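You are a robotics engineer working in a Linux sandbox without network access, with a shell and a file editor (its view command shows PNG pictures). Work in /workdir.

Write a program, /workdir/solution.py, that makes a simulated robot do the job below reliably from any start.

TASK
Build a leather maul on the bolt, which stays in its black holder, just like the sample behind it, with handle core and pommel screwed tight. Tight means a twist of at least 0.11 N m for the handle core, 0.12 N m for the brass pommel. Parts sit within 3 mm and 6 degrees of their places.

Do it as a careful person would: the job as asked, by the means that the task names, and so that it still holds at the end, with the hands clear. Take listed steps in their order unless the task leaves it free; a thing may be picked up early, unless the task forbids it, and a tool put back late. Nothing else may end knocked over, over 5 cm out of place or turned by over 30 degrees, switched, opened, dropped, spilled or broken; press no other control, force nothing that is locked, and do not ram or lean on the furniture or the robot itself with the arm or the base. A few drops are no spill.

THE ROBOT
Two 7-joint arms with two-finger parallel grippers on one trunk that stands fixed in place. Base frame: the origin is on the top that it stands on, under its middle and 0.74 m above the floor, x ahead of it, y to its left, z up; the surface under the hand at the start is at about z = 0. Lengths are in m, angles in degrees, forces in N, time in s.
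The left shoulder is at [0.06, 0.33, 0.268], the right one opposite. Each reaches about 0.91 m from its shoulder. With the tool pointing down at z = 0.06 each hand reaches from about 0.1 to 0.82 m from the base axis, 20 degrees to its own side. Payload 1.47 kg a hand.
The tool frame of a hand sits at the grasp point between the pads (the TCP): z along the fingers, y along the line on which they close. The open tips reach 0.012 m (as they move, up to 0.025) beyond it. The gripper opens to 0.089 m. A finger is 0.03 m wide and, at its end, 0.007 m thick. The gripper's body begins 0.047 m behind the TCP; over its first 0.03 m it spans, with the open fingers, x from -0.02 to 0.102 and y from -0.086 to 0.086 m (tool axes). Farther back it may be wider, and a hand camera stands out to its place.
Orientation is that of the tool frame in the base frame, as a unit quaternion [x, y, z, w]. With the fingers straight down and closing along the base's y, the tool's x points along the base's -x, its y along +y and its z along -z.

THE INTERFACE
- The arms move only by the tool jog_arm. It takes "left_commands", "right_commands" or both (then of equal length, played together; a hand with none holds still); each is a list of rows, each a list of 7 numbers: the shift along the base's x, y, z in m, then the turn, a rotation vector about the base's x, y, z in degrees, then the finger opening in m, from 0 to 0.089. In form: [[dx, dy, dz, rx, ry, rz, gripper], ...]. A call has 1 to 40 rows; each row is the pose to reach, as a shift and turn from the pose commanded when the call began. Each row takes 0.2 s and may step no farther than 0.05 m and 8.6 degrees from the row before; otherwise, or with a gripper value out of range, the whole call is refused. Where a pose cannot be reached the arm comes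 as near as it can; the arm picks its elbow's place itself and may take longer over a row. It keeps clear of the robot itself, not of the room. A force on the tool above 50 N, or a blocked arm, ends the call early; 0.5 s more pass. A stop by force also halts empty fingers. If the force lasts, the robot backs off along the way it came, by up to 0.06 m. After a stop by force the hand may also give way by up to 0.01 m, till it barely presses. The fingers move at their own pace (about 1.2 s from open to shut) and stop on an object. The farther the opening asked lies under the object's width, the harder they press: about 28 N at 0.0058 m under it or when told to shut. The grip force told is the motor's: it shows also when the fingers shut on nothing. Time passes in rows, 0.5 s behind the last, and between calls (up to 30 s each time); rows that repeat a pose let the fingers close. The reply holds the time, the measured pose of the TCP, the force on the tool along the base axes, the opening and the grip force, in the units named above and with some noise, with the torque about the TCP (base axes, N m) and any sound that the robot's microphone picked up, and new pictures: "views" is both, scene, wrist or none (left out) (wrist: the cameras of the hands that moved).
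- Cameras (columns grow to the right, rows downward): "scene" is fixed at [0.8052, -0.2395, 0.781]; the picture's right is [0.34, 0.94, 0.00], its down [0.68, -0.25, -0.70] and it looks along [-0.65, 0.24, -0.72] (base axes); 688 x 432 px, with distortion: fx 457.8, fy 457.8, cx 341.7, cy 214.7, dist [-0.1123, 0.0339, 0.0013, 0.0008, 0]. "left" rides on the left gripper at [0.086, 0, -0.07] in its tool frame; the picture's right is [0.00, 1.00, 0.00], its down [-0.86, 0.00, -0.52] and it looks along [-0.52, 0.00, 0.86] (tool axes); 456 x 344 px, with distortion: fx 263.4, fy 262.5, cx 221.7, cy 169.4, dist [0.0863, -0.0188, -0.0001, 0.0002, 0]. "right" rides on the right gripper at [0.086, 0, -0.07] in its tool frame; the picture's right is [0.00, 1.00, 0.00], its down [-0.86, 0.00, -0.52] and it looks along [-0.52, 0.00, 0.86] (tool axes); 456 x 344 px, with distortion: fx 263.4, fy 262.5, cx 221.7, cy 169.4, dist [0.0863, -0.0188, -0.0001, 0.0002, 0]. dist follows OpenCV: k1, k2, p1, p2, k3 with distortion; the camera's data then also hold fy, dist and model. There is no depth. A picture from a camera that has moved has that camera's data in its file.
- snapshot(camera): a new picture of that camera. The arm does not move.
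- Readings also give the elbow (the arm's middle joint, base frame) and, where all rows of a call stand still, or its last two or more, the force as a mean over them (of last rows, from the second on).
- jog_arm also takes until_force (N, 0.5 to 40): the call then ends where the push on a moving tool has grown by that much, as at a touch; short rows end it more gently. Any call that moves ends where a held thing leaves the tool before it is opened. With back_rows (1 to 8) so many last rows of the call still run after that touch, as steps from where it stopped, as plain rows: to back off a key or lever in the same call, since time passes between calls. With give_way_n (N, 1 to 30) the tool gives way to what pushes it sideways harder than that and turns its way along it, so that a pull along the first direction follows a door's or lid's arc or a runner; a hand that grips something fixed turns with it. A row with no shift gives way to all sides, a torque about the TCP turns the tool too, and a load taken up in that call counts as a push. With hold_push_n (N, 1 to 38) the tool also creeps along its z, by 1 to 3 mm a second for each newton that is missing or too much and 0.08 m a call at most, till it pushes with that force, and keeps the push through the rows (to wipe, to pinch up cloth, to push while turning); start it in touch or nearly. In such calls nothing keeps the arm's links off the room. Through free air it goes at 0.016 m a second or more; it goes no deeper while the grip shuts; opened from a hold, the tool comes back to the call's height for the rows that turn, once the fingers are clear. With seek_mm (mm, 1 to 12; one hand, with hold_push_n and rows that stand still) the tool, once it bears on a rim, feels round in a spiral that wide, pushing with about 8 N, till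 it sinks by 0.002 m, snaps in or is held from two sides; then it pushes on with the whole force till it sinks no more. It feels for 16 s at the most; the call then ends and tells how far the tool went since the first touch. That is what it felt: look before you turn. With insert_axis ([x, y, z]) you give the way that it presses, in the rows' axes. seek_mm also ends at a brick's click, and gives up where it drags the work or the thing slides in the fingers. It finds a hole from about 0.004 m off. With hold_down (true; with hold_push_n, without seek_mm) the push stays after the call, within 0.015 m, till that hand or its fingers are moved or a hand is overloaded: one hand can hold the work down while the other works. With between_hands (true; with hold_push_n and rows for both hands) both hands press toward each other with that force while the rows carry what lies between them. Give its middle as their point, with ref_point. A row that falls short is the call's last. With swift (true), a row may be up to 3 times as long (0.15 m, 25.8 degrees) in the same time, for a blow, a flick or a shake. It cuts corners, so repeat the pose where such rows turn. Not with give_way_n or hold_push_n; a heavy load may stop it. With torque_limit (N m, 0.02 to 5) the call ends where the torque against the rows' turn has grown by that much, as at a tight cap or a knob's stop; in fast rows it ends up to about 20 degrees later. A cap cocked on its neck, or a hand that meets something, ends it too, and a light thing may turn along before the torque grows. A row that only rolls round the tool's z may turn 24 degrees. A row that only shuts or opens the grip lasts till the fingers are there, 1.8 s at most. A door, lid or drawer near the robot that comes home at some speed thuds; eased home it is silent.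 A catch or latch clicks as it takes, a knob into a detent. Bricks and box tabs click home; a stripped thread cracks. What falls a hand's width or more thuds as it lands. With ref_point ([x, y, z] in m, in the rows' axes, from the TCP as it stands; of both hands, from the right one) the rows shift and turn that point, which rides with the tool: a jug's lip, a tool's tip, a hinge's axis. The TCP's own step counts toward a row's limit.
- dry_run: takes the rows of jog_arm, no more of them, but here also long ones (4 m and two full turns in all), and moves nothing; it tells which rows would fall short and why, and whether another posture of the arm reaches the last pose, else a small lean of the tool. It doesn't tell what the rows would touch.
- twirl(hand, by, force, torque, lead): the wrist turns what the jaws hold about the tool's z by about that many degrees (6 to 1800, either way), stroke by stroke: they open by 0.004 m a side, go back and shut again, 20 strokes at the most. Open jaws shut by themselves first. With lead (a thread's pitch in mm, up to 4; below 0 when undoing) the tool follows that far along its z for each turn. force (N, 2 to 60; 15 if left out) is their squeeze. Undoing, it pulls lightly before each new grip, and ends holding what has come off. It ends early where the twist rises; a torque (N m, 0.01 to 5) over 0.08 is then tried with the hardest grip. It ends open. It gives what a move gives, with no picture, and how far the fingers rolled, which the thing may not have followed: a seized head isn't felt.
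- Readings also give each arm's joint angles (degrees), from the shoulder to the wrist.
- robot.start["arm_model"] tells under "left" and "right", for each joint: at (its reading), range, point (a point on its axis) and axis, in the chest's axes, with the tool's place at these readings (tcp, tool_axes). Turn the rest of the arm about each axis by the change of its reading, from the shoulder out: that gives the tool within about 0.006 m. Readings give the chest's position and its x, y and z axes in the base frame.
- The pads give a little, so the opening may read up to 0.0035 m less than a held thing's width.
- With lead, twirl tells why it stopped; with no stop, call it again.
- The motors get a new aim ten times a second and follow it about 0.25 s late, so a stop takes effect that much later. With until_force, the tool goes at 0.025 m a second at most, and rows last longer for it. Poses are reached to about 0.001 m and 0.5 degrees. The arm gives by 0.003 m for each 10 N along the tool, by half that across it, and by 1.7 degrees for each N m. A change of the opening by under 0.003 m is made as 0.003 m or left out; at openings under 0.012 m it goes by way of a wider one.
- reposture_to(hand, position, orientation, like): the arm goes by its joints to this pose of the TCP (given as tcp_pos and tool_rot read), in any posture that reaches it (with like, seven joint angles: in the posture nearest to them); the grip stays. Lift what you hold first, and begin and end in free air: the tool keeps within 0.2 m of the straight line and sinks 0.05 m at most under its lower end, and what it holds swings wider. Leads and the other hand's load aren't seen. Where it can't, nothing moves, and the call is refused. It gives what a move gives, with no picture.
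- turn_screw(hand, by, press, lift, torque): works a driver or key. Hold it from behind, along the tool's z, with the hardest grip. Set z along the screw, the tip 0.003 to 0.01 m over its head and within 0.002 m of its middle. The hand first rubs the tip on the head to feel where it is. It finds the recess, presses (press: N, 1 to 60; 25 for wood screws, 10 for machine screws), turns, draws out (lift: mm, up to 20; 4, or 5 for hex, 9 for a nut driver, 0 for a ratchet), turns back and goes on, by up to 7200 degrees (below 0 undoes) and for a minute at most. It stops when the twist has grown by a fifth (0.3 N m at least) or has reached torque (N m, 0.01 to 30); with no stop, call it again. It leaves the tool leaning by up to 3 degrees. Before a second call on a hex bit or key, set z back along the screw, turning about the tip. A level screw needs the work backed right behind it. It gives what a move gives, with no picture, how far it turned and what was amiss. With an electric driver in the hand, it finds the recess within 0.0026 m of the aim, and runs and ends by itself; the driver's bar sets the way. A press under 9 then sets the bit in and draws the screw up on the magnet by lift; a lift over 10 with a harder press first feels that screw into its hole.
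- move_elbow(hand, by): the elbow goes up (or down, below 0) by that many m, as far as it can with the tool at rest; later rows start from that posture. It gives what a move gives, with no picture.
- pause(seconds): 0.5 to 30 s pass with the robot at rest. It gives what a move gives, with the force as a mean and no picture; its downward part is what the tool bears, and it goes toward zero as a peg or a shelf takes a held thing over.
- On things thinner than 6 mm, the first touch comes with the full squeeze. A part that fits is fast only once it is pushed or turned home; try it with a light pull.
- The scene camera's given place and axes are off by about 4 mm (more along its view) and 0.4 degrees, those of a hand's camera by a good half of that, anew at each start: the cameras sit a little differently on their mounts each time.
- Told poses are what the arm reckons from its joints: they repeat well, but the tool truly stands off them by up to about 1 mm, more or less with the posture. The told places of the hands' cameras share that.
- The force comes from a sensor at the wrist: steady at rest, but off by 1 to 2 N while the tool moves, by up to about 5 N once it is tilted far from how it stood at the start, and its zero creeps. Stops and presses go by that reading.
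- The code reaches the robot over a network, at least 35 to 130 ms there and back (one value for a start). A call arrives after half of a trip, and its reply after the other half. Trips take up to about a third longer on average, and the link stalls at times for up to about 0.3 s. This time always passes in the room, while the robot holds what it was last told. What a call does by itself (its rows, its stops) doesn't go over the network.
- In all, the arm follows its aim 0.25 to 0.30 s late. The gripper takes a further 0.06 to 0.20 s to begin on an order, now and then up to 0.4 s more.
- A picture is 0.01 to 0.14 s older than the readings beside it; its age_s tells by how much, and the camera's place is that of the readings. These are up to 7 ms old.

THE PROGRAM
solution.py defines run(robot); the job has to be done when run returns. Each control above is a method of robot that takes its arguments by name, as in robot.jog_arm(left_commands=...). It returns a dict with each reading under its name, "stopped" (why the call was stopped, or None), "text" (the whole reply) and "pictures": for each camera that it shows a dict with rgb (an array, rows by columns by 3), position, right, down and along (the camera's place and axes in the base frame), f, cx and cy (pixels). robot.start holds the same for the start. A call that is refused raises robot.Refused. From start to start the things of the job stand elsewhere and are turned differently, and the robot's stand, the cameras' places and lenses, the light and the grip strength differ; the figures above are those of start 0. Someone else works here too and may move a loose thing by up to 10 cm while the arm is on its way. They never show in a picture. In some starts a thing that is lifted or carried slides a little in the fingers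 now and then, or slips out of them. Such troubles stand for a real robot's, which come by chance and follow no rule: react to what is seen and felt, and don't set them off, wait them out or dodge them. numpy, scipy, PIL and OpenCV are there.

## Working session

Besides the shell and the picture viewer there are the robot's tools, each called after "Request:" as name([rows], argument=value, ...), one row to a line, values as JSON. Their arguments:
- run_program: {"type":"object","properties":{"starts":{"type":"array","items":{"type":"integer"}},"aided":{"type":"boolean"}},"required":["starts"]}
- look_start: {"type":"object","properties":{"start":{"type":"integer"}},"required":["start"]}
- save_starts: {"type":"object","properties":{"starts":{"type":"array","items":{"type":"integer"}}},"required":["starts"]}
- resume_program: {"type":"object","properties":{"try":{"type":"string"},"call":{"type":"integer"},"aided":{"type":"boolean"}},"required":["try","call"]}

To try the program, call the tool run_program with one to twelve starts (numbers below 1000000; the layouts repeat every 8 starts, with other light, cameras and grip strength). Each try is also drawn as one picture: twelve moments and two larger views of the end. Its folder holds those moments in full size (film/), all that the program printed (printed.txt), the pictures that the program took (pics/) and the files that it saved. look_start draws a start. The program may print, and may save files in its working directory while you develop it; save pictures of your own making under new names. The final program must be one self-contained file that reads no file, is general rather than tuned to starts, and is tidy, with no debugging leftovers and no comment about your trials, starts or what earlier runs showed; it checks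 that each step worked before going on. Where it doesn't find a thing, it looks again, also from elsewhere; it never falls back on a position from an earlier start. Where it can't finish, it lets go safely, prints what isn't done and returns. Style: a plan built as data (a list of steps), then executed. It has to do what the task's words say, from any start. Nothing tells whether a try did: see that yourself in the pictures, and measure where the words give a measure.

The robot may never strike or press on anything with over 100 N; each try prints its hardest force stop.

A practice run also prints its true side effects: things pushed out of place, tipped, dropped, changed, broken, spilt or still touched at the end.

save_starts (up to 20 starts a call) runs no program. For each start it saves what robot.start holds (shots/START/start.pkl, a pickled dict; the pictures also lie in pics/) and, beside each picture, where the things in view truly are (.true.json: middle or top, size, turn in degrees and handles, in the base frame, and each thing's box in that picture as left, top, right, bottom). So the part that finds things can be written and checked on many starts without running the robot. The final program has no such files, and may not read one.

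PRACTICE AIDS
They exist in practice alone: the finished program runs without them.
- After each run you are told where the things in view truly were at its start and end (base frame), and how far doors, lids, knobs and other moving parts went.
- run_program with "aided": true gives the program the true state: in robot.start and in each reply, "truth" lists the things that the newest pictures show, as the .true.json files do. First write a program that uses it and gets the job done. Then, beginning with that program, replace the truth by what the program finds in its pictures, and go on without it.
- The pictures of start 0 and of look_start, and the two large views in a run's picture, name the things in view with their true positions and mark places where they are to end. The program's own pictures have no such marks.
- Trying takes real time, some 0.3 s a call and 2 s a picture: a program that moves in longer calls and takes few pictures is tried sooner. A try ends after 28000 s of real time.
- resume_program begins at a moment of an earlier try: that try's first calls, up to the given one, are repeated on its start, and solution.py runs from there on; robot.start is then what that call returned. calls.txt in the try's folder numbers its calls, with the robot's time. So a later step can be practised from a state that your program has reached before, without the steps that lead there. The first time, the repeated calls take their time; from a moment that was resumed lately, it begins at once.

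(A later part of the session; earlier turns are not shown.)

```bash
cd /workdir && cat src/e_job.py
```

```text
# --------------------------------------------------------------------------------------------
# The job
# --------------------------------------------------------------------------------------------

LOOKOUTS = ((0.44, 0.20, 0.27), (0.28, 0.17, 0.24), (0.20, -0.20, 0.26))   # y to the hand's own side
SEARCH_POSTS = [(x, y, 0.26) for x in (0.19, 0.33, 0.48) for y in (-0.27, -0.09, 0.09, 0.27)]
UNSEEN_BENCH = [(0.23, 0.0, 0.5, 0.14)]
UNSEEN_SAMPLE = [(0.03, y, 0.065, 0.27) for y in (-0.135, 0.135)]
BEHIND_HOLDER = ((-0.08, 0.20), (-0.30, 0.30))
FREE_BENCH = ((0.15, 0.405), (-0.22, 0.225))
HOVER, ASTRIDE_ROD = 0.045, 0.020
MOST_SLIDE = 2   # pixels
CLEAR_LEAD = 0.04
TRIES = 10
THREAD_ENTRY = {CORE: 0.004, POMMEL: 0.003}   # how deep a part slips over its thread before that bites
SEATED_TWIST = 0.08
AIMED_SPARE, LEAST_SPARE = 0.09, 0.03   # twist beyond what is needed
FEWEST_TURNS, MOST_TURNS = 2.5, 6.0
# Grips for tightening: tilt, share of the pads, yaws, and how far the hand bears down against a cone's lift.
TOP_GRIP, SIDE_GRIP = (0, 0.5, YAWS, 0.0), (80, 0.7, np.arange(125.0, 240.0, 5.0), 0.004)


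class Job:
    """What is known of the bench and of the maul so far, and the steps that work on them."""

    def __init__(self, robot):
        self.rig = Rig(robot)
        self.rng = np.random.default_rng(0)
        self.parts, self.built, self.washers = [], [], []
        self.bolt, self.sample, self.hold = {}, None, None
        self.surveyed = False
        self.course, self.shunned, self.doubted, self.mishaps = None, [], [], []

    # What stands in the way

    def stack_top(self):
        return SEAT + sum(SHAPES[name].height for name in self.built)

    def rod_top(self):
        return CORE_FOOT + CORE_TOP if CORE in self.built else BOLT_TOP

    def fixtures(self):
        pillars = [] if self.surveyed else list(UNSEEN_BENCH)
        if self.sample is None:
            pillars += UNSEEN_SAMPLE
        else:
            x, y = self.sample[:2]
            pillars += stand_pillars(self.sample) + [(x, y, 0.030, 0.07), (x, y, 0.024, 0.11), (x, y, 0.018, 0.25)]
            pillars += [(x + 0.040, y + along, 0.007, 0.032) for along in np.linspace(-0.045, 0.045, 10)]
        if self.bolt:
            foot = np.mean(list(self.bolt.values()), axis=0) * [1, 1, 0] + SEAT * UP
            pillars += stand_pillars(foot) + [(*foot[:2], 0.007, self.rod_top())]
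            for name in self.built:
                pillars.append(part_pillars(SHAPES[name], foot)[0])
                foot = foot + SHAPES[name].height * UP
        return pillars

    def pillars(self, but=()):
        return self.fixtures() + [pillar for part in self.parts if part not in but
                                  for pillar in part_pillars(part.shape, part.foot, part.up)]

    def hidden(self, view, foot):
        """Whether something tall stands between the camera and the foot."""
        pillars = self.pillars(but=[part for part in self.parts if part.near(foot)]) + TRUNK_PILLARS
        tall = np.array([pillar for pillar in pillars if pillar[3] > 0.022 and pillar not in UNSEEN_BENCH])
        line = np.linspace(foot + 0.01 * UP, view.pos, 60)
        return pillar_gaps(line, np.full(len(line), 0.002), tall).min() < 0

    # Going about

    def tool_spheres(self, hand):
        spheres = hand_spheres(self.rig.gap(hand))
        return np.vstack([spheres, self.hold.spheres()]) if self.hold and self.hold.hand == hand else spheres

    def go(self, hand, goal):
        space, start = Space(hand, self.rig.joints(other_hand(hand)), self.pillars()), self.rig.joints(hand)
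        path = find_path(space, start, goal, self.tool_spheres(hand), self.rng, direct=not self.shunned)
        if path is None:
            raise Blocked(f"no free way was found for the {hand} arm")
        self.rig.follow(hand, path)

    def parked(self, hand):
        return np.linalg.norm(self.rig.pos(hand) - forward(hand, PARKED)[0][0]) < 0.01

    def travel(self, reach):
        """Take a hand to the top of its way down, with the other arm out of the way."""
        self.course = reach
        if not self.parked(other_hand(reach.hand)):
            self.go(other_hand(reach.hand), PARKED)
        self.go(reach.hand, reach.postures[2])

    def back_out(self, reach):
        """Take a hand up again the way that it came down."""
        self.rig.move(reach.hand, forward(reach.hand, reach.postures[1])[0][0], reach.axes, pace=0.012)
        self.rig.follow(reach.hand, reach.postures[2:])

    def reach(self, hand, place, offset, tilt, lifts, tool_spheres, but=(), roll=None, **options):
        """The best way to the place, with the wrist near `roll` if that is given; or None."""
        space, now = Space(hand, PARKED, self.pillars(but)), self.rig.joints(hand)
        now[6] = now[6] if roll is None else roll
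        return best_reach(space, now, self.shunned, np.array(place), offset, tilt, lifts, tool_spheres, **options)

    def look_from(self, hand, place, yaw=0.0, tilt=0.0):
        """A picture with the tool at the place, or None if it can't go there."""
        reach = self.reach(hand, place, np.zeros(3), tilt, (0.0, 0.0), self.tool_spheres(hand),
                           yaws=[yaw], enough=0.03)
        if reach is None:
            return None
        self.travel(reach)
        return self.look_past_hold(hand)

    def look_past_hold(self, hand):
        view = self.rig.look(hand)
        if self.hold and self.hold.hand == hand:
            view.free[self.hold.mask(view)] = 0
        return view

    def room(self, reach, but):
        """The room along a way down, as far as it matters; there is none while the tall core may be anywhere."""
        space = Space(reach.hand, PARKED, self.pillars(but))
        gaps = space.clearance(reach.postures, self.tool_spheres(reach.hand), bench=False)
        return -1.0 if self.missing(CORE) else min(*gaps, GOOD_CLEARANCE)

    def approach(self, reach, place, but=()):
        """Go to the top of a way down; tells a picture of the place, or None if that shows less room than planned."""
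        self.travel(reach)
        planned, view = self.room(reach, but), self.look_past_hold(reach.hand)
        self.refresh(view, area_round(place, 0.13))
        return view if self.room(reach, but) > planned - 0.003 else None

    # Finding things

    def survey(self):
        sightings = [sighting for hand in HANDS for sighting in self.survey_with(hand)]
        self.parts = [part for part in merge(sightings) if part.weight > 0.55]
        self.surveyed = True

    def survey_with(self, hand):
        """Find the bolt and the parts, and true up the hand's camera on them; each new try looks from elsewhere."""
        side = np.array([1.0, -MIRROR[hand][1], 1.0])
        aside = 0.04 * round_about(5)[len(self.mishaps) % 5] * bool(self.mishaps)
        views = [view for place in LOOKOUTS if (view := self.look_from(hand, place * side + aside))]
        if self.sample is None:
            self.read_sample(hand, views)
        holder = find_holder(views)
        if holder is None:
            raise Mishap("the holder was not seen")
        close = [view for yaw in (80.0, 0.0, -80.0)
                 if (view := self.look_from(hand, holder + [0.02, 0.0, 0.20] + aside / 2, yaw))]
        sightings = [s for view in views + close for s in sight_parts(view) if not self.hidden(view, s.foot)]
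        rings = [[s for s in part.sightings if s.name == part.name] for part in merge(sightings)
                 if part.shape.bore]
        marks = [[(s.view, s.foot) for s in seen] for seen in rings if len(seen) > 1]
        self.rig.mount[hand] = calibrate(marks)
        top = find_bolt(close, holder).foot
        tips = [(view, fit_outline([view], bolt_outline, top).foot) for view in close]
        marks = [[(s.view, fit_shape([s.view], SHAPES[s.name], s.foot, reaches=(4, 2, 1.5)).foot) for s in seen]
                 for seen in rings if len(seen) > 1]
        self.rig.mount[hand] = calibrate(marks + [tips])
        bolt = find_bolt(close, holder)
        if bolt.score < 0.45:
            raise Mishap("the bolt was not seen")
        self.bolt[hand] = bolt.foot
        for s in sightings:
            s.view.remount(self.rig.mount[hand])
            s.foot = fit_shape([s.view], SHAPES[s.name], s.foot, reaches=(4, 2, 1.5)).foot
        return sightings

    def read_sample(self, hand, earlier):
        for y in (0.13, -0.13, 0.0, 0.22, -0.22):
            view = self.look_from(hand, (0.24, y, 0.27), tilt=-25.0)
            foot = view and find_maul(view, BEHIND_HOLDER, SAMPLE_GRIP_FOOT)
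            if foot is not None:
                self.sample = fit_outline([view, *earlier], grip_outline, foot, (5, 3, 2, 1.5)).foot
                self.washers = read_grip(view, foot)
                return
        raise Mishap("the sample was not seen")

    def refresh(self, view, area=BENCH):
        """Bring what is known of the parts in an area up to date with a picture."""
        seen = [s for s in sight_parts(view, area) if not self.hidden(view, s.foot)]
        for part in list(self.parts):
            match = next((s for s in seen if np.linalg.norm(s.foot - part.foot) < 0.008), None)
            if part.fallen:
                seen = [s for s in seen if not part.near(s.foot)]
            elif match:
                seen.remove(match)
                part.add(match)
            elif not self.hidden(view, part.foot) and bare(view, part.foot):
                self.parts.remove(part)
        for sighting in seen:
            if sighting.score > 0.5:
                self.note(Part(sighting.name, sighting.foot, sightings=[sighting]))

    def note(self, part, keep=()):
        part.moved = True
        self.parts = [part] + [other for other in self.parts if other in keep or not other.near(part.foot)]

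    def named(self, name):
        return [part for part in self.parts if part.name == name]

    def surplus(self, name):
        """How many more such parts are thought to be on the bench, on the bolt or in a hand than there are."""
        known = [part.name for part in (*self.parts, self.hold) if part] + self.built
        return known.count(name) - [*HEAD, CORE, *self.washers, POMMEL].count(name)

    def missing(self, name):
        return self.surplus(name) < 0

    def search(self, name):
        """Look over the bench for a missing part, which may have fallen over."""
        views, guesses = [], []
        for hand in sorted(HANDS, key=self.parked):
            here = self.rig.pos(hand)
            for post in sorted(SEARCH_POSTS, key=lambda post: np.linalg.norm(post - here)):
                if view := self.look_from(hand, post):
                    views.append(view)
                    self.refresh(view)
                    self.note_fallen(name, guesses, views)
                    if len(views) > 1 and not self.missing(name):
                        return

    def note_fallen(self, name, guesses, views, area=BENCH):
        """Add the last picture's guesses; take the best that two pictures bear out better than a part known there."""
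        others = [part for part in self.parts if part.name != name and self.surplus(part.name) <= 0]
        sure = [part for part in others if part.fit(views[-1:]).score > 0.45]
        taken = np.array(self.fixtures() + TRUNK_PILLARS + [(*p.foot[:2], 0.012, SEAT) for p in sure + self.doubted])
        guesses += sight_fallen(views[-1], name, taken, area)
        best, least = None, 0.55
        for guess in guesses:
            showing = [view for view in views if not self.hidden(view, guess.foot)
                       and view.sample(outline(view, guess.shape, guess.foot, guess.up)[0])[1].mean() > 0.8]
            if views[-1] in showing[1:] and (fit := guess.fit_anyhow(showing)).score > least:
                found = Part(name, fit.foot, fit.up)
                rivals = [part.fit(showing).score + 0.15 * (part.name == name)
                          for part in self.parts if part.near(found.foot) and part not in sure]
                if found.fallen and clear_of(taken, found.foot[None]).all() and fit.score > max(rivals, default=0):
                    best, least = found, fit.score
        if best:
            self.note(best, keep=others)
        return best

    def choose(self, name):
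        """The parts of that name, or only one that was moved; the bench is searched if one is missing."""
        if self.missing(name):
            self.search(name)
        if not self.named(name):
            raise Failed(f"no {name} was found")
        return [part for part in self.named(name) if part.moved][:1] or self.named(name)

    # Taking parts

    def grasps(self, part):
        """The ways to take a part, the best first: tilt, the foot's place in the tool frame, yaws, extra cost."""
        heading, level = np.degrees(np.arctan2(part.up[1], part.up[0])), abs(part.up[2]) > LEVEL
        if part.up[2] > (LEVEL if part.shape.rod else ASLANT):
            return [(tilt, hold_offset(part.shape, tilt, share) - higher * UP @ tool_axes(0.0, float(tilt)),
                     YAWS if level else [heading, heading + 180],
                     0 if (tilt, share) == GRIPS[0] else 30 + 0.5 * abs(tilt) + 40 * abs(share - 0.5))
                    for higher in (0.0, 0.003)[:1 + part.fallen] for tilt, share in GRIPS]
        poses = [(heading + (180 if tilt > 0 else 0), tilt) for tilt in RIGHTING_TILTS]
        pinches = ROD_PINCHES if part.shape.rod else {0.002 if part.shape.slope > 0 else part.shape.height / 2: 0}
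        return [(tilt, fallen_offset(part, yaw, tilt, along), YAWS if level else [yaw], extra)
                for along, extra in pinches.items() for yaw, tilt in poses
                if release_tilts(part.shape, standing_tilt(part.up @ tool_axes(yaw, float(tilt))))]

    def best_grasp(self, parts, without=()):
        """The cost of the best grasp, its part and the way to it: upright if there is room for that."""
        options = []
        for grasps in zip(*map(self.grasps, parts)):
            for part, (tilt, offset, yaws, extra) in zip(parts, grasps):
                tall = part.shape.rod and not part.fallen
                lifts, spheres = (0.03, 0.085) if tall else (0.04, 0.135), hand_spheres(width_of(part.shape) + PLAY)
                for hand in HANDS:
                    if reach := self.reach(hand, part.foot, offset, tilt, lifts, spheres, (part, *without),
                                           yaws=yaws, plumb=tall):
                        options.append((reach.cost + extra, part, reach))
            if any(reach.clearance >= GOOD_CLEARANCE for _, _, reach in options):
                break
        return min(options, key=lambda option: option[0], default=(np.inf, None, None))

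    def plan_grasp(self, parts):
        """One of the parts and the way to it, or a neighbour that is better put aside first."""
        cost, part, reach = self.best_grasp(parts)
        if reach is None or reach.clearance < GOOD_CLEARANCE:
< truncated lines 288-318 >
...ound(part.foot, 0.02)):
            raise Mishap(f"the {part.name} does not lie as was thought")
        if part.shape.flips and not part.fallen:
            flipped = Part(part.name, part.foot + part.shape.height * UP, -UP)
            if flipped.fit([view], reaches=WIDE_SEARCH).score > max(fit.score + 0.1, 0.4):
                self.note(flipped)
                raise Mishap(f"the {part.name} lies upside down")
        least = 0.22 if part.name == POMMEL else 0.35   # the dome has a soft outline
        if fit.score < least or np.linalg.norm(fit.foot - part.foot) > 0.005:
            self.parts.remove(part)
            raise Blocked(f"the {part.name} is no longer where it was")
        part.foot = fit.foot
        return fit

    def close_on(self, part, fit, reach):
        rig, hand, shape = self.rig, reach.hand, part.shape
        pos = fit.foot - reach.axes @ reach.offset
        if rig.move(hand, pos + reach.back(0.024), reach.axes, until_force=6) or rig.move(
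                hand, pos, reach.axes, pace=0.003, until_force=6):
            raise Blocked(f"the fingers met something beside the {part.name}")
        if np.linalg.norm(rig.pos(hand) - pos) > 0.002:
            raise Blocked(f"the hand fell short of the {part.name}")
        rig.set_fingers(hand, width_of(shape) - SQUEEZE)
        if not self.between_fingers(hand, shape):
            rig.set_fingers(hand, width_of(shape) + PLAY)
            raise Mishap(f"the fingers did not close on the {part.name}")
        self.parts.remove(part)
        view = rig.look(hand)
        foot, up = np.array([fit.foot - view.tcp, fit.up]) @ view.tool_axes * [1, 0, 1]
        self.hold = Hold(hand, part.name, foot, unit(up), None if part.fallen else view)

    def between_fingers(self, hand, shape):
        return -0.0055 < self.rig.gap(hand) - width_of(shape) < 0.0015

    def check_hold(self):
        hold = self.hold
        if hold and not self.between_fingers(hold.hand, hold.shape):
            self.let_go()
            raise Mishap(f"the {hold.name} has slipped out of the fingers")

    def let_go(self):
        hold, self.hold = self.hold, None
        self.rig.set_fingers(hold.hand, width_of(hold.shape) + PLAY)

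    def free_spot(self):
        """The way to a place on the bench where the held part can be let go."""
        hold = self.hold
        spots = bench_grid(0.0, 0.01, FREE_BENCH).reshape(-1, 3)
        pillars = np.array(self.pillars() + TRUNK_PILLARS)
        room = pillar_gaps(spots, np.full(len(spots), hold.shape.radius), pillars)
        room = np.minimum((room - 0.05 * (pillars[:, 3] > 0.05)).min(axis=1), 0.06)
        merit = room - 0.05 * np.linalg.norm(spots - self.rig.pos(hold.hand), axis=1)
        spheres = hand_spheres(width_of(hold.shape) + PLAY)
        for tilt in release_tilts(hold.shape, standing_tilt(hold.up)):
            lifts = (0.02 + 0.02 * np.cos(np.radians(tilt)), 0.135)
            for spot in spots[np.argsort(-merit)[:200:10]]:
                reach = self.reach(hold.hand, spot + hold.foot_height(tilt) * UP, hold.foot, tilt, lifts, spheres,
                                   plumb=hold.shape.rod)
                if reach and reach.clearance >= GOOD_CLEARANCE / 2:
                    return spot, reach
        raise Failed(f"there is no room to put the {hold.name} down")

    def set_down(self):
        """Put the held part on the bench, as nearly upright as the hand can turn it."""
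        rig, hold = self.rig, self.hold
        spot, reach = self.free_spot()
        if not self.approach(reach, spot):
            raise Mishap(f"the place for the {hold.name} is not free")
        rig.follow(hold.hand, reach.postures[1:2])
        self.check_hold()
        if not rig.move(hold.hand, reach.pos + 0.015 * UP, reach.axes, until_force=5):
            rig.move(hold.hand, reach.pos - 0.001 * UP, pace=0.0015, until_force=3)
        self.let_go()
        if reach.tilt == standing_tilt(hold.up):
            self.note(Part(hold.name, spot))
        self.back_out(reach)

    def fetch(self, name):
        """End with the named part held upright, straight below the hand."""
        for _ in range(2 * TRIES):
            self.check_hold()
            if self.hold and self.hold.name == name and self.hold.true:
                return
            if self.missing(CORE):
                self.choose(CORE)
            if self.hold:
                self.set_down()
            else:
                self.take(*self.plan_grasp(self.choose(name)))
        raise Failed(f"the {name} could not be taken upright")

    # Building

    def on_axis(self, hand, height):
        return self.bolt[hand] * [1, 1, 0] + height * UP

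    def hover(self, hand, offset, roll=None):
        """Bring the tool's point `offset` above the rod."""
        place = self.on_axis(hand, self.rod_top() + HOVER)
        reach = self.reach(hand, place, offset, 0, (0.0, 0.0), self.tool_spheres(hand), roll=roll)
        if reach is None:
            raise Failed("the bolt is out of reach")
        self.travel(reach)
        return reach

    def over_rod(self, name, roll=None):
        """Bring the named part just above the rod; tells the tool's height for a foot at z = 0."""
        self.fetch(name)
        rig, hold = self.rig, self.hold
        reach = self.hover(hold.hand, hold.foot, roll)
        self.check_hold()
        if slide_between(hold.seen, rig.look(hold.hand), hold.mask(hold.seen)) > MOST_SLIDE:
            hold.seen = None
            raise Mishap(f"the {name} has slid in the fingers")
        rig.move(hold.hand, reach.pos - (HOVER - 0.012) * UP, reach.axes)
        return hold.foot[2]

    def lower(self, hand, height, pace, force):
        """Go straight down, to the height or to a touch; tells how far above the height that is."""
        self.rig.move(hand, self.rig.aim[hand][0] * [1, 1, 0] + height * UP, pace=pace, until_force=force)
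        return self.rig.pos(hand)[2] - height

    def withdraw(self, hand):
        reach = self.hold.foot[2] if self.hold else tip_reach(self.rig.gap(hand))
        self.rig.rise(hand, max(self.rod_top() + reach + HOVER - self.rig.aim[hand][0][2], 0.0))

    def enter(self, hand, height):
        """Go down to the height, feeling for the hole if the held part meets the rod's end."""
        for _ in range(2):
            short = self.lower(hand, height, 0.0015, 4)
            self.check_hold()
            if short < 0.0015:
                return
            self.rig.jog(hand, np.zeros((3, 6)), hold_push_n=8, seek_mm=4)
            if self.rig.pos(hand)[2] < height + 0.0015:
                return
        self.hold.seen = None
        raise Mishap(f"the {self.hold.name} did not go over the rod")

    def slide_on(self, name):
        """Slide a part down the rod: onto the stack, or as far as the palm allows."""
        level = self.over_rod(name)
        hand, shape = self.hold.hand, self.hold.shape
        shoulder = CORE_FOOT + SHAPES[CORE].rod[1] if CORE in self.built else BOLT_TOP
        lowest = max(level + self.stack_top() - 0.001, self.rod_top() - PALM_DEPTH + 0.005)
        try:
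            self.enter(hand, max(level + shoulder - 0.006, lowest + 0.002))
            if self.lower(hand, lowest, 0.004, 8) > 0.004 and self.between_fingers(hand, shape):
                self.rig.jog(hand, np.zeros((10, 6)), hold_push_n=15)
                if self.rig.pos(hand)[2] > lowest + 0.004:
                    self.hold.seen = None
                    raise Mishap(f"the {name} did not go down to its place")
            self.let_go()
        finally:
            self.withdraw(hand)

    def stack_lead(self, name):
        """How much better the hovering hand sees the stack with the named part than without it."""
        view, top = self.rig.look(self.course.hand), self.on_axis(self.course.hand, self.stack_top())
        part, below = SHAPES[name], SHAPES[self.built[-1]] if self.built else BOSS
        return face_match(view, top + part.height * UP, part) - face_match(view, top, below)

    def slipped_on(self, name):
        """Whether a part that was lost over the rod is on the stack, after a nudge in case it hangs on the tip."""
        hand = self.course.hand
        lost = self.mishaps and not self.hold and self.missing(name)
        if not lost or np.hypot(*(self.rig.pos(hand) - self.bolt[hand])[:2]) > 0.04:
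            return False
        self.rig.set_fingers(hand, ASTRIDE_ROD)
        self.hover(hand, tip_reach(ASTRIDE_ROD) * UP)
        self.lower(hand, self.rod_top() + tip_reach(ASTRIDE_ROD) - 0.008, 0.003, 3)
        self.withdraw(hand)
        return self.stack_lead(name) > CLEAR_LEAD

    def thread(self, name):
        """Put a part with a bore on the stack, and see that it is there."""
        if not self.slipped_on(name):
            self.slide_on(name)
            if self.stack_lead(name) < -CLEAR_LEAD:
                raise Mishap(f"the {name} is not on the stack")
        self.built.append(name)

    def thread_band(self, band):
        self.thread(self.washers[band])

    def screw(self, name):
        """Set a part on its thread and run it down to its seat."""
        self.fetch(name)
        rig, hand = self.rig, self.hold.hand
        level = self.over_rod(name, roll=-110 * MIRROR[hand][1])
        try:
            self.enter(hand, level + self.rod_top() - THREAD_ENTRY[name])
            turned = stroke = 200
            rig.jog(hand, rolls(turned, 10), hold_push_n=5, torque_limit=0.1)
            while stroke > 90 and turned < 360 * MOST_TURNS:
                stroke = rig.twirl(hand, 480, SEATED_TWIST)
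                turned += stroke
            if not FEWEST_TURNS < turned / 360 < MOST_TURNS:
                self.unscrew()
                raise Mishap(f"the thread of the {name} did not take")
            self.let_go()
            self.built.append(name)
        finally:
            self.withdraw(hand)

    def tighten(self, name, needed):
        """Twist the topmost part by its brass; for the core from the side, as the fingers slip on its thin rod."""
        rig, brass = self.rig, Shape("brass", SHAPES[name].profile)
        opening = width_of(brass) + 2.5 * PLAY
        tilt, share, yaws, press = SIDE_GRIP if SHAPES[name].rod else TOP_GRIP
        offset, lifts = hold_offset(brass, tilt, share), (0.045 * np.cos(np.radians(tilt)), 0.135)
        feet = {hand: self.on_axis(hand, self.stack_top() - brass.height + 0.001) for hand in HANDS}
        reaches = [self.reach(hand, feet[hand], offset, tilt, lifts, hand_spheres(opening), yaws=yaws)
                   for hand in HANDS]
        reach = min(filter(None, reaches), key=lambda reach: reach.cost, default=None)
        if reach is None:
            raise Failed(f"the {name} is out of reach")
        rig.set_fingers(reach.hand, opening)
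        self.travel(reach)
        rig.follow(reach.hand, reach.postures[1:2])
        try:
            if rig.move(reach.hand, reach.pos, reach.axes, pace=0.004, until_force=6):
                raise Blocked(f"the fingers met something beside the {name}")
            twist = self.wring(reach.hand, brass, feet[reach.hand], press, needed + AIMED_SPARE)
        finally:
            self.back_out(reach)
        if twist < needed + LEAST_SPARE:
            raise Mishap(f"the {name} took a twist of only {twist:.2f} N m")

    def wring(self, hand, shape, middle, press, aim):
        """Grip, swing step by step and let go; tells the hardest twist, less what the open hand reads."""
        rig, opening = self.rig, self.rig.opening[hand]
        twists = [rig.twist(hand, middle)]
        rig.set_fingers(hand, 0.0)
        if self.between_fingers(hand, shape):
            rig.rise(hand, -press)
            while len(twists) < 13 and twists[-1] - twists[0] < aim:
                twists.append(rig.twist(hand, middle, 2.0))
            rig.rise(hand, press)
        rig.set_fingers(hand, opening)
        return np.max(twists - np.linspace(twists[0], rig.twist(hand, middle), len(twists)))

    def unscrew(self):
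        """Take the part off its thread again, to be set down and gripped afresh."""
        rig, hold = self.rig, self.hold
        hold.seen = None
        for _ in range(int(MOST_TURNS / 2)):
            rig.twirl(hold.hand, -720, 0.3)
            if self.between_fingers(hold.hand, hold.shape):
                break
        rig.set_fingers(hold.hand, width_of(hold.shape) - SQUEEZE)
        self.check_hold()
        if rig.move(hold.hand, rig.pos(hold.hand) + 0.008 * UP, pace=0.001, until_force=5):
            self.let_go()
            self.built.append(hold.name)
            raise Failed(f"the {hold.name} is stuck on its thread")

    def inspect(self):
        """Look at the finished maul from the side."""
        for hand in sorted(HANDS, key=self.parked):
            x, y, _ = self.bolt[hand]
            view = self.look_from(hand, (x + 0.20, y, 0.27), tilt=-25.0)
            foot = view and find_maul(view, ((x - 0.01, x + 0.01), (y - 0.01, y + 0.01)), GRIP_FOOT)
            if foot is not None and read_grip(view, np.array([x, y, GRIP_FOOT])) == self.washers:
                return
        raise Failed("the maul does not look like the sample")

    # Keeping on

    def attempt(self, action, *arguments):
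        """Do a step, trying again after each mishap: by another way if that was barred or the mishap recurs."""
        self.shunned, self.doubted, self.mishaps = [], [], []
        while True:
            try:
                return action(self, *arguments)
            except Mishap as mishap:
                if self.course and (isinstance(mishap, Blocked) or self.mishaps[-1:] == [str(mishap)]):
                    self.shunned.append(self.course)
                self.mishaps.append(str(mishap))
                if len(self.mishaps) == TRIES:
                    raise
                print(f"{mishap}; trying again")

    def empty_hands(self):
        self.check_hold()
        if self.hold:
            self.set_down()


PLAN = [
    ("find the bolt, the sample and the parts", Job.survey),
    *[(f"put on the {name}", Job.thread, name) for name in HEAD],
    (f"screw on the {CORE}", Job.screw, CORE),
    (f"tighten the {CORE}", Job.tighten, CORE, 0.11),
    *[(f"put on washer {band + 1}", Job.thread_band, band) for band in range(BANDS)],
    (f"screw on the {POMMEL}", Job.screw, POMMEL),
    (f"tighten the {POMMEL}", Job.tighten, POMMEL, 0.12),
    ("compare the maul with the sample", Job.inspect),
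]


def run(robot):
    job = Job(robot)
    for index, (_, *step) in enumerate(PLAN):
        try:
            job.attempt(*step)
        except Exception as failure:   # whatever stopped the job, the hands are still to be emptied
            print(f"Stopped because {failure}. Not done: {'; '.join(words for words, *_ in PLAN[index:])}.")
            break
    else:
        print("The maul is built.")
    try:
        job.attempt(Job.empty_hands)
    except Failed as failure:
        print(f"A part is still held, because {failure}.")
```

```bash
cd /workdir && cat src/d_rig.py
```

```text
# --------------------------------------------------------------------------------------------
# Moving
# --------------------------------------------------------------------------------------------

class Mishap(Failed):
    """Something went wrong that a fresh look and another try may mend."""


class Blocked(Mishap):
    """The way that the hand chose is barred, so another try has to take another one."""


def rolls(degrees, count):
    """Rows that turn a hand clockwise about the vertical."""
    return np.outer(np.linspace(0, degrees, count + 1)[1:], [0, 0, 0, 0, 0, -1])


class Rig:
    """The robot's readings and its basic moves."""

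    def __init__(self, robot):
        self.robot = robot
        self.state = dict(robot.start)
        self.opening = dict.fromkeys(HANDS, FULL_OPENING)
        self.mount = {hand: np.zeros(6) for hand in HANDS}
        self.wood = dict.fromkeys(HANDS)
        self.strays = {hand: [] for hand in HANDS}
        self.aim = {hand: (self.pos(hand), self.axes(hand)) for hand in HANDS}

    def call(self, control, **arguments):
        try:
            reply = getattr(self.robot, control)(**arguments)
        except self.robot.Refused as refusal:
            raise Blocked(f"{control} was refused: {refusal}") from refusal
        self.state.update(reply)
        return reply["stopped"]

    def read(self, hand, name):
        return np.array(self.state[f"{hand}_{name}"], float)

    def pos(self, hand):
        return self.read(hand, "tcp_pos")

    def axes(self, hand):
        return Rotation.from_quat(self.read(hand, "tool_rot")).as_matrix()

    def joints(self, hand):
        return self.read(hand, "joint angles")

    def gap(self, hand):
        return float(self.read(hand, "finger_gap"))

    def look(self, hand):
        """A picture, placed so that it agrees with the hand's own reckoning of where it is."""
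        self.call("snapshot", camera=hand)
        picture = self.state["pictures"][hand]
        self.strays[hand].append(picture["position"] - self.pos(hand) - self.axes(hand) @ CAMERA_PLACE)
        view = View(picture, self.gap(hand), self.mount[hand], self.wood[hand], np.mean(self.strays[hand], axis=0))
        self.wood[hand] = view.wood
        return view

    def jog(self, hand, steps, **options):
        """Rows of a shift and a turn; tells why the call stopped early, or None."""
        rows = [[*map(float, step), float(self.opening[hand])] for step in steps]
        stopped = self.call("jog_arm", **{f"{hand}_commands": rows}, **options)
        (pos, axes), shift = self.aim[hand], np.array(rows[-1][:3])
        self.aim[hand] = (pos + shift, Rotation.from_rotvec(rows[-1][3:6], degrees=True).as_matrix() @ axes)
        if stopped and "row's line" in stopped:
            self.aim[hand] = (pos + unit(shift) * (unit(shift) @ (self.pos(hand) - pos)), axes)
        elif stopped or "hold_push_n" in options or np.linalg.norm(pos + shift - self.pos(hand)) > 0.004:
            self.aim[hand] = (self.pos(hand), self.axes(hand))
        return stopped

    def move(self, hand, pos, axes=None, pace=0.02, **options):
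        """Go straight to a pose, by `pace` metres a row at most."""
        turning = np.zeros(3)
        if axes is not None:
            turning = Rotation.from_matrix(axes @ self.aim[hand][1].T).as_rotvec(degrees=True)
        shift = pos - self.aim[hand][0]
        count = int(np.clip(np.ceil(max(np.linalg.norm(shift) / pace, np.linalg.norm(turning) / 5)), 1, 40))
        return self.jog(hand, np.linspace(0, np.append(shift, turning), count + 1)[1:], **options)

    def rise(self, hand, height):
        return self.move(hand, self.aim[hand][0] + height * UP)

    def set_fingers(self, hand, opening):
        if abs(opening - self.opening[hand]) > 1e-6:
            self.opening[hand] = opening
            self.jog(hand, np.zeros((2, 6)))

    def twirl(self, hand, degrees, torque):
        """Turn what the fingers hold clockwise along its thread, up to that twist; tells how far."""
        self.call("twirl", hand=hand, by=degrees, torque=torque, force=40, lead=np.sign(degrees) * PITCH * 1000)
        self.opening[hand] = round(self.gap(hand), 4)
        self.aim[hand] = (self.pos(hand), self.axes(hand))
        return abs(float(self.state["fingers rolled"]))

    def twist(self, hand, middle, degrees=0.0):
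        """Swing the hand clockwise round the vertical through `middle`; tells its twist on that when at rest."""
        arm = self.aim[hand][0] - middle
        self.jog(hand, [[*(turn("z", -angle) @ arm - arm), 0, 0, -angle] for angle in (degrees / 2, *[degrees] * 4)])
        lever = self.pos(hand) - middle
        return (self.read(hand, "ft_torque") + np.cross(lever, self.read(hand, "wrist_force")))[2]

    def follow(self, hand, path):
        """Go through the postures, in steps short enough to keep the arm on their line."""
        posture = self.joints(hand)
        for goal in path:
            count = int(np.ceil(np.max(np.abs(goal - posture) / [40, 40, 40, 40, 40, 40, 100])))
            for joints in np.linspace(posture, goal, count + 1)[1:]:
                self.reposture(hand, joints)
            posture = goal

    def reposture(self, hand, joints):
        """Take up a posture close by. If the robot refuses, rows take the hand that way, to plan anew from there."""
        places, axes = forward(hand, np.linspace(self.joints(hand), joints, 5)[1:])
        try:
            stopped = self.call("reposture_to", hand=hand, position=places[-1].tolist(), like=joints.tolist(),
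                                orientation=Rotation.from_matrix(axes[-1]).as_quat().tolist())
        except Blocked as refusal:
            if any(self.move(hand, *pose) for pose in zip(places, axes)):
                raise
            raise Mishap(str(refusal)) from refusal
        self.aim[hand] = (self.pos(hand), self.axes(hand)) if stopped else (places[-1], axes[-1])
        if stopped:
            raise Blocked(f"the {hand} arm was {stopped}")


# --------------------------------------------------------------------------------------------
# Choosing postures
# --------------------------------------------------------------------------------------------

YAWS = np.arange(-180.0, 180.0, 5.0)
SWINGS = np.array([0.0, -15.0, 15.0, -30.0, 30.0, -45.0, 45.0])
# The hand's tilt, and where across the pads the part is pinched, in the order of preference.
GRIPS = [(tilt, share) for share in (0.5, 0.75, 0.25) for tilt in (0, -10, 10, -20, 20, -30, 30, -40, 40, 50, 60)]
RIGHTING_TILTS = (-30, -20, -40, -10, 0, 40, 50, 60)
ROD_PINCHES = {0.045: 0, 0.027: 10, 0.065: 40, 0.095: 200}   # costs; held far from its middle, the core may swing
SLANTS = np.vstack([0 * UP, 0.2 * round_about(6), 0.5 * round_about(8)])
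LEAST_CLEARANCE, GOOD_CLEARANCE = 0.001, 0.010
TIP_HEIGHT = 0.002
CORE_HOLD = 0.085
PLAY, SQUEEZE = 0.012, 0.008


def stand_pillars(place):
    x, y = place[:2]
    return [(x + dx, y + dy, 0.030, 0.008) for dx in (-0.018, 0.018) for dy in (-0.028, 0.028)] + [
        (x, y, 0.031, SEAT)]


def part_pillars(shape, foot, up=UP):
    lean = np.hypot(*up[:2])
    pieces = [(shape.radius, shape.height)] + ([(shape.rod[0], CORE_TOP)] if shape.rod else [])
    return [(x, y, radius, max(z, foot[2]) + radius * lean) for radius, length in pieces
            for x, y, z in foot + np.outer(np.linspace(length, 0, 1 + int(length * lean / 0.008)), up)]


def width_of(shape):
    return 2 * (shape.rod[0] if shape.rod else shape.radius)


def hold_offset(shape, tilt, share):
    """Where the foot of an upright part lies in the tool frame, held with that grip."""
    tip, lean = tip_reach(width_of(shape)), np.radians(max(abs(tilt), 0.1))
    down, side = tool_axes(0.0, tilt).T @ -UP, np.copysign(1.0, tilt)
    if shape.rod:
        return np.array([0.03 * (share - 0.5), 0.0, tip - 0.014]) + CORE_HOLD * down
    depth = min(0.65 * shape.height, 0.008) - TIP_HEIGHT
    inward = share * min(depth / np.tan(lean), 0.03 * np.cos(lean)) - (1 - share) * depth * np.tan(lean)
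    return [-0.015 * side, 0.0, tip] + TIP_HEIGHT * down + inward * side * np.cross([0.0, 1.0, 0.0], down)


def fallen_offset(part, yaw, tilt, along):
    """Where the foot of a fallen part lies in the tool frame, pinched that far along it near the ends of the pads."""
    shape, axes = part.shape, tool_axes(yaw, float(tilt))
    pinch = part.foot + part.up * along
    floor = max(part.foot[2] + shape.height * part.up[2], 0.0) if part.up[2] < -ASLANT else 0.0
    pinch[2] = max(pinch[2], floor + TIP_HEIGHT + np.abs(axes[2]) @ [0.015, 0.0, 0.008])
    return np.array([0.0, 0.0, tip_reach(width_of(shape)) - 0.008]) + (part.foot - pinch) @ axes


def standing_tilt(up):
    """The hand's tilt at which a part stands upright whose axis in the tool frame is `up`."""
    return round(np.degrees(np.arctan2(up[0], -up[2])))


def release_tilts(shape, standing):
    """Tilts of the hand at which a part may be let go: to stand, to tip onto its foot, or else to lie on its side."""
    leans = [0] if shape.rod else [0, 20, 40] + [90 + np.degrees(shape.slope)] * (abs(standing) > 115)
    tilts = [standing - np.copysign(lean, standing) for lean in leans if lean <= abs(standing)]
    return [tilt for tilt in tilts if -42 <= tilt <= 70]


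@dataclass
class Hold:
    """A part in a hand: its foot and its upward axis in the tool frame."""
    hand: str
    name: str
    foot: np.ndarray
    up: np.ndarray
    seen: View = None   # the hand's picture of it as the fingers closed, as long as it sits like that

    @property
    def shape(self):
        return SHAPES[self.name]

    @property
    def true(self):
        """Whether the part hangs upright and straight below the hand, where the fingers took it."""
        return abs(standing_tilt(self.up)) < 3 and abs(self.foot[0]) < 0.002 and self.seen is not None

    def foot_height(self, tilt):
        """How high its foot is when it, or else a finger, comes down on the bench with the hand at that tilt."""
        vertical = tool_axes(0.0, float(tilt))[2]
        corners = np.array([(x, 0.0, tip_reach(width_of(self.shape))) for x in (-0.015, 0.015)])
        return max(0.001 - np.min((corners - self.foot) @ vertical), self.shape.rest_height(vertical @ self.up))

    def mask(self, view):
        """The pixels that it covers in a picture of that hand."""
        points = outline(view, self.shape, view.tcp + view.tool_axes @ self.foot, view.tool_axes @ self.up)[0]
        return view.covered_by(points, 3)

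    def spheres(self):
        shape = self.shape
        radius = shape.height / 2
        aside = np.cross(self.up, [0.0, 1.0, 0.0])
        rim = round_about(10) @ np.array([aside, np.cross(self.up, aside), self.up]) * (shape.radius - 0.6 * radius)
        spheres = [np.column_stack([self.foot + self.up * radius + rim, np.full(10, radius)])]
        if shape.rod:
            spheres.append(beads(self.foot + self.up * 0.02, self.foot + self.up * 0.12, 0.008, 0.012))
        return np.vstack(spheres)


@dataclass
class Reach:
    """A hand's way to a place: its pose there, and its postures there, just above and high up."""
    hand: str
    tilt: float
    yaw: float
    offset: np.ndarray
    pos: np.ndarray
    postures: np.ndarray
    clearance: float
    cost: float

    @property
    def axes(self):
        return tool_axes(self.yaw, float(self.tilt))

    def back(self, height):
        """The step back along the fingers that rises by that much."""
        return self.axes[:, 2] * height / self.axes[2, 2]


def best_reach(space, now, shunned, place, offset, tilt, lifts, tool_spheres, yaws=YAWS, enough=0.02, plumb=False):
    """The best way, unlike the shunned ones, to bring the tool's point `offset` down to `place`; or None.

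    Above the lower of the two lifts the way may slant, unless it has to be plumb, as beside the core's rod."""
    slants = SLANTS[:1] if plumb else SLANTS
    yaw, swing, flipped = (a.ravel() for a in np.meshgrid(yaws, SWINGS, [False, True]))
    axes = tool_axes(yaw, np.full(len(yaw), float(tilt)))
    pos = place - axes @ offset
    low = axes[:, None, :, 2] * lifts[0] / axes[:, None, 2:, 2]
    rise = (UP + slants) * (lifts[1] - lifts[0])
    shifts = np.hstack([0 * low, low / 2, low, low + rise / 2, low + rise])
    postures = inverse(space.hand, pos[:, None] + shifts, axes[:, None], swing[:, None], flipped[:, None])
    usable = in_range(postures) & (np.abs(postures - postures[:, 2:3]).max(axis=2) < 35)
    for other in shunned:
        if other.hand == space.hand and np.linalg.norm(pos - other.pos, axis=1).min() < 0.015:
            usable[(other.tilt == tilt) & (np.abs(wrap(yaw - other.yaw)) < 15)] = False
            usable[np.abs(postures[:, 0] - other.postures[0])[:, :6].max(axis=1) < 8] = False
    effort = np.abs(postures[:, 2] - now) @ [0.2, 0.3, 0.2, 0.1, 0.1, 0.1, 0.08] + np.abs(swing)

    def cost_of(i, clearance):
        return effort[i] + 300 * np.maximum(0.0, 1 - clearance / enough) ** 2

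    choices = np.flatnonzero(usable[:, :3].all(axis=1))
    lowest = space.clearance(postures[choices, 0], tool_spheres, bench=False)
    hopes = np.where(lowest < LEAST_CLEARANCE, np.inf, cost_of(choices, lowest))
    best, limit = None, np.inf
    for hope, i in sorted(zip(hopes, choices)):
        if hope >= limit:
            break
        gaps = np.zeros(shifts.shape[1])
        gaps[usable[i]] = space.clearance(postures[i, usable[i]], tool_spheres, bench=False)
        ways = np.minimum(gaps[3:].reshape(2, -1).min(axis=0), min(*gaps[:3], enough))
        way = np.argmax(ways > ways.max() - 0.0005)
        if ways[way] >= LEAST_CLEARANCE and cost_of(i, ways[way]) < limit:
            limit = cost_of(i, ways[way])
            best = Reach(space.hand, tilt, yaw[i], offset, pos[i], postures[i, [0, 2, 3 + len(slants) + way]],
                         ways[way], limit)
    return best
```

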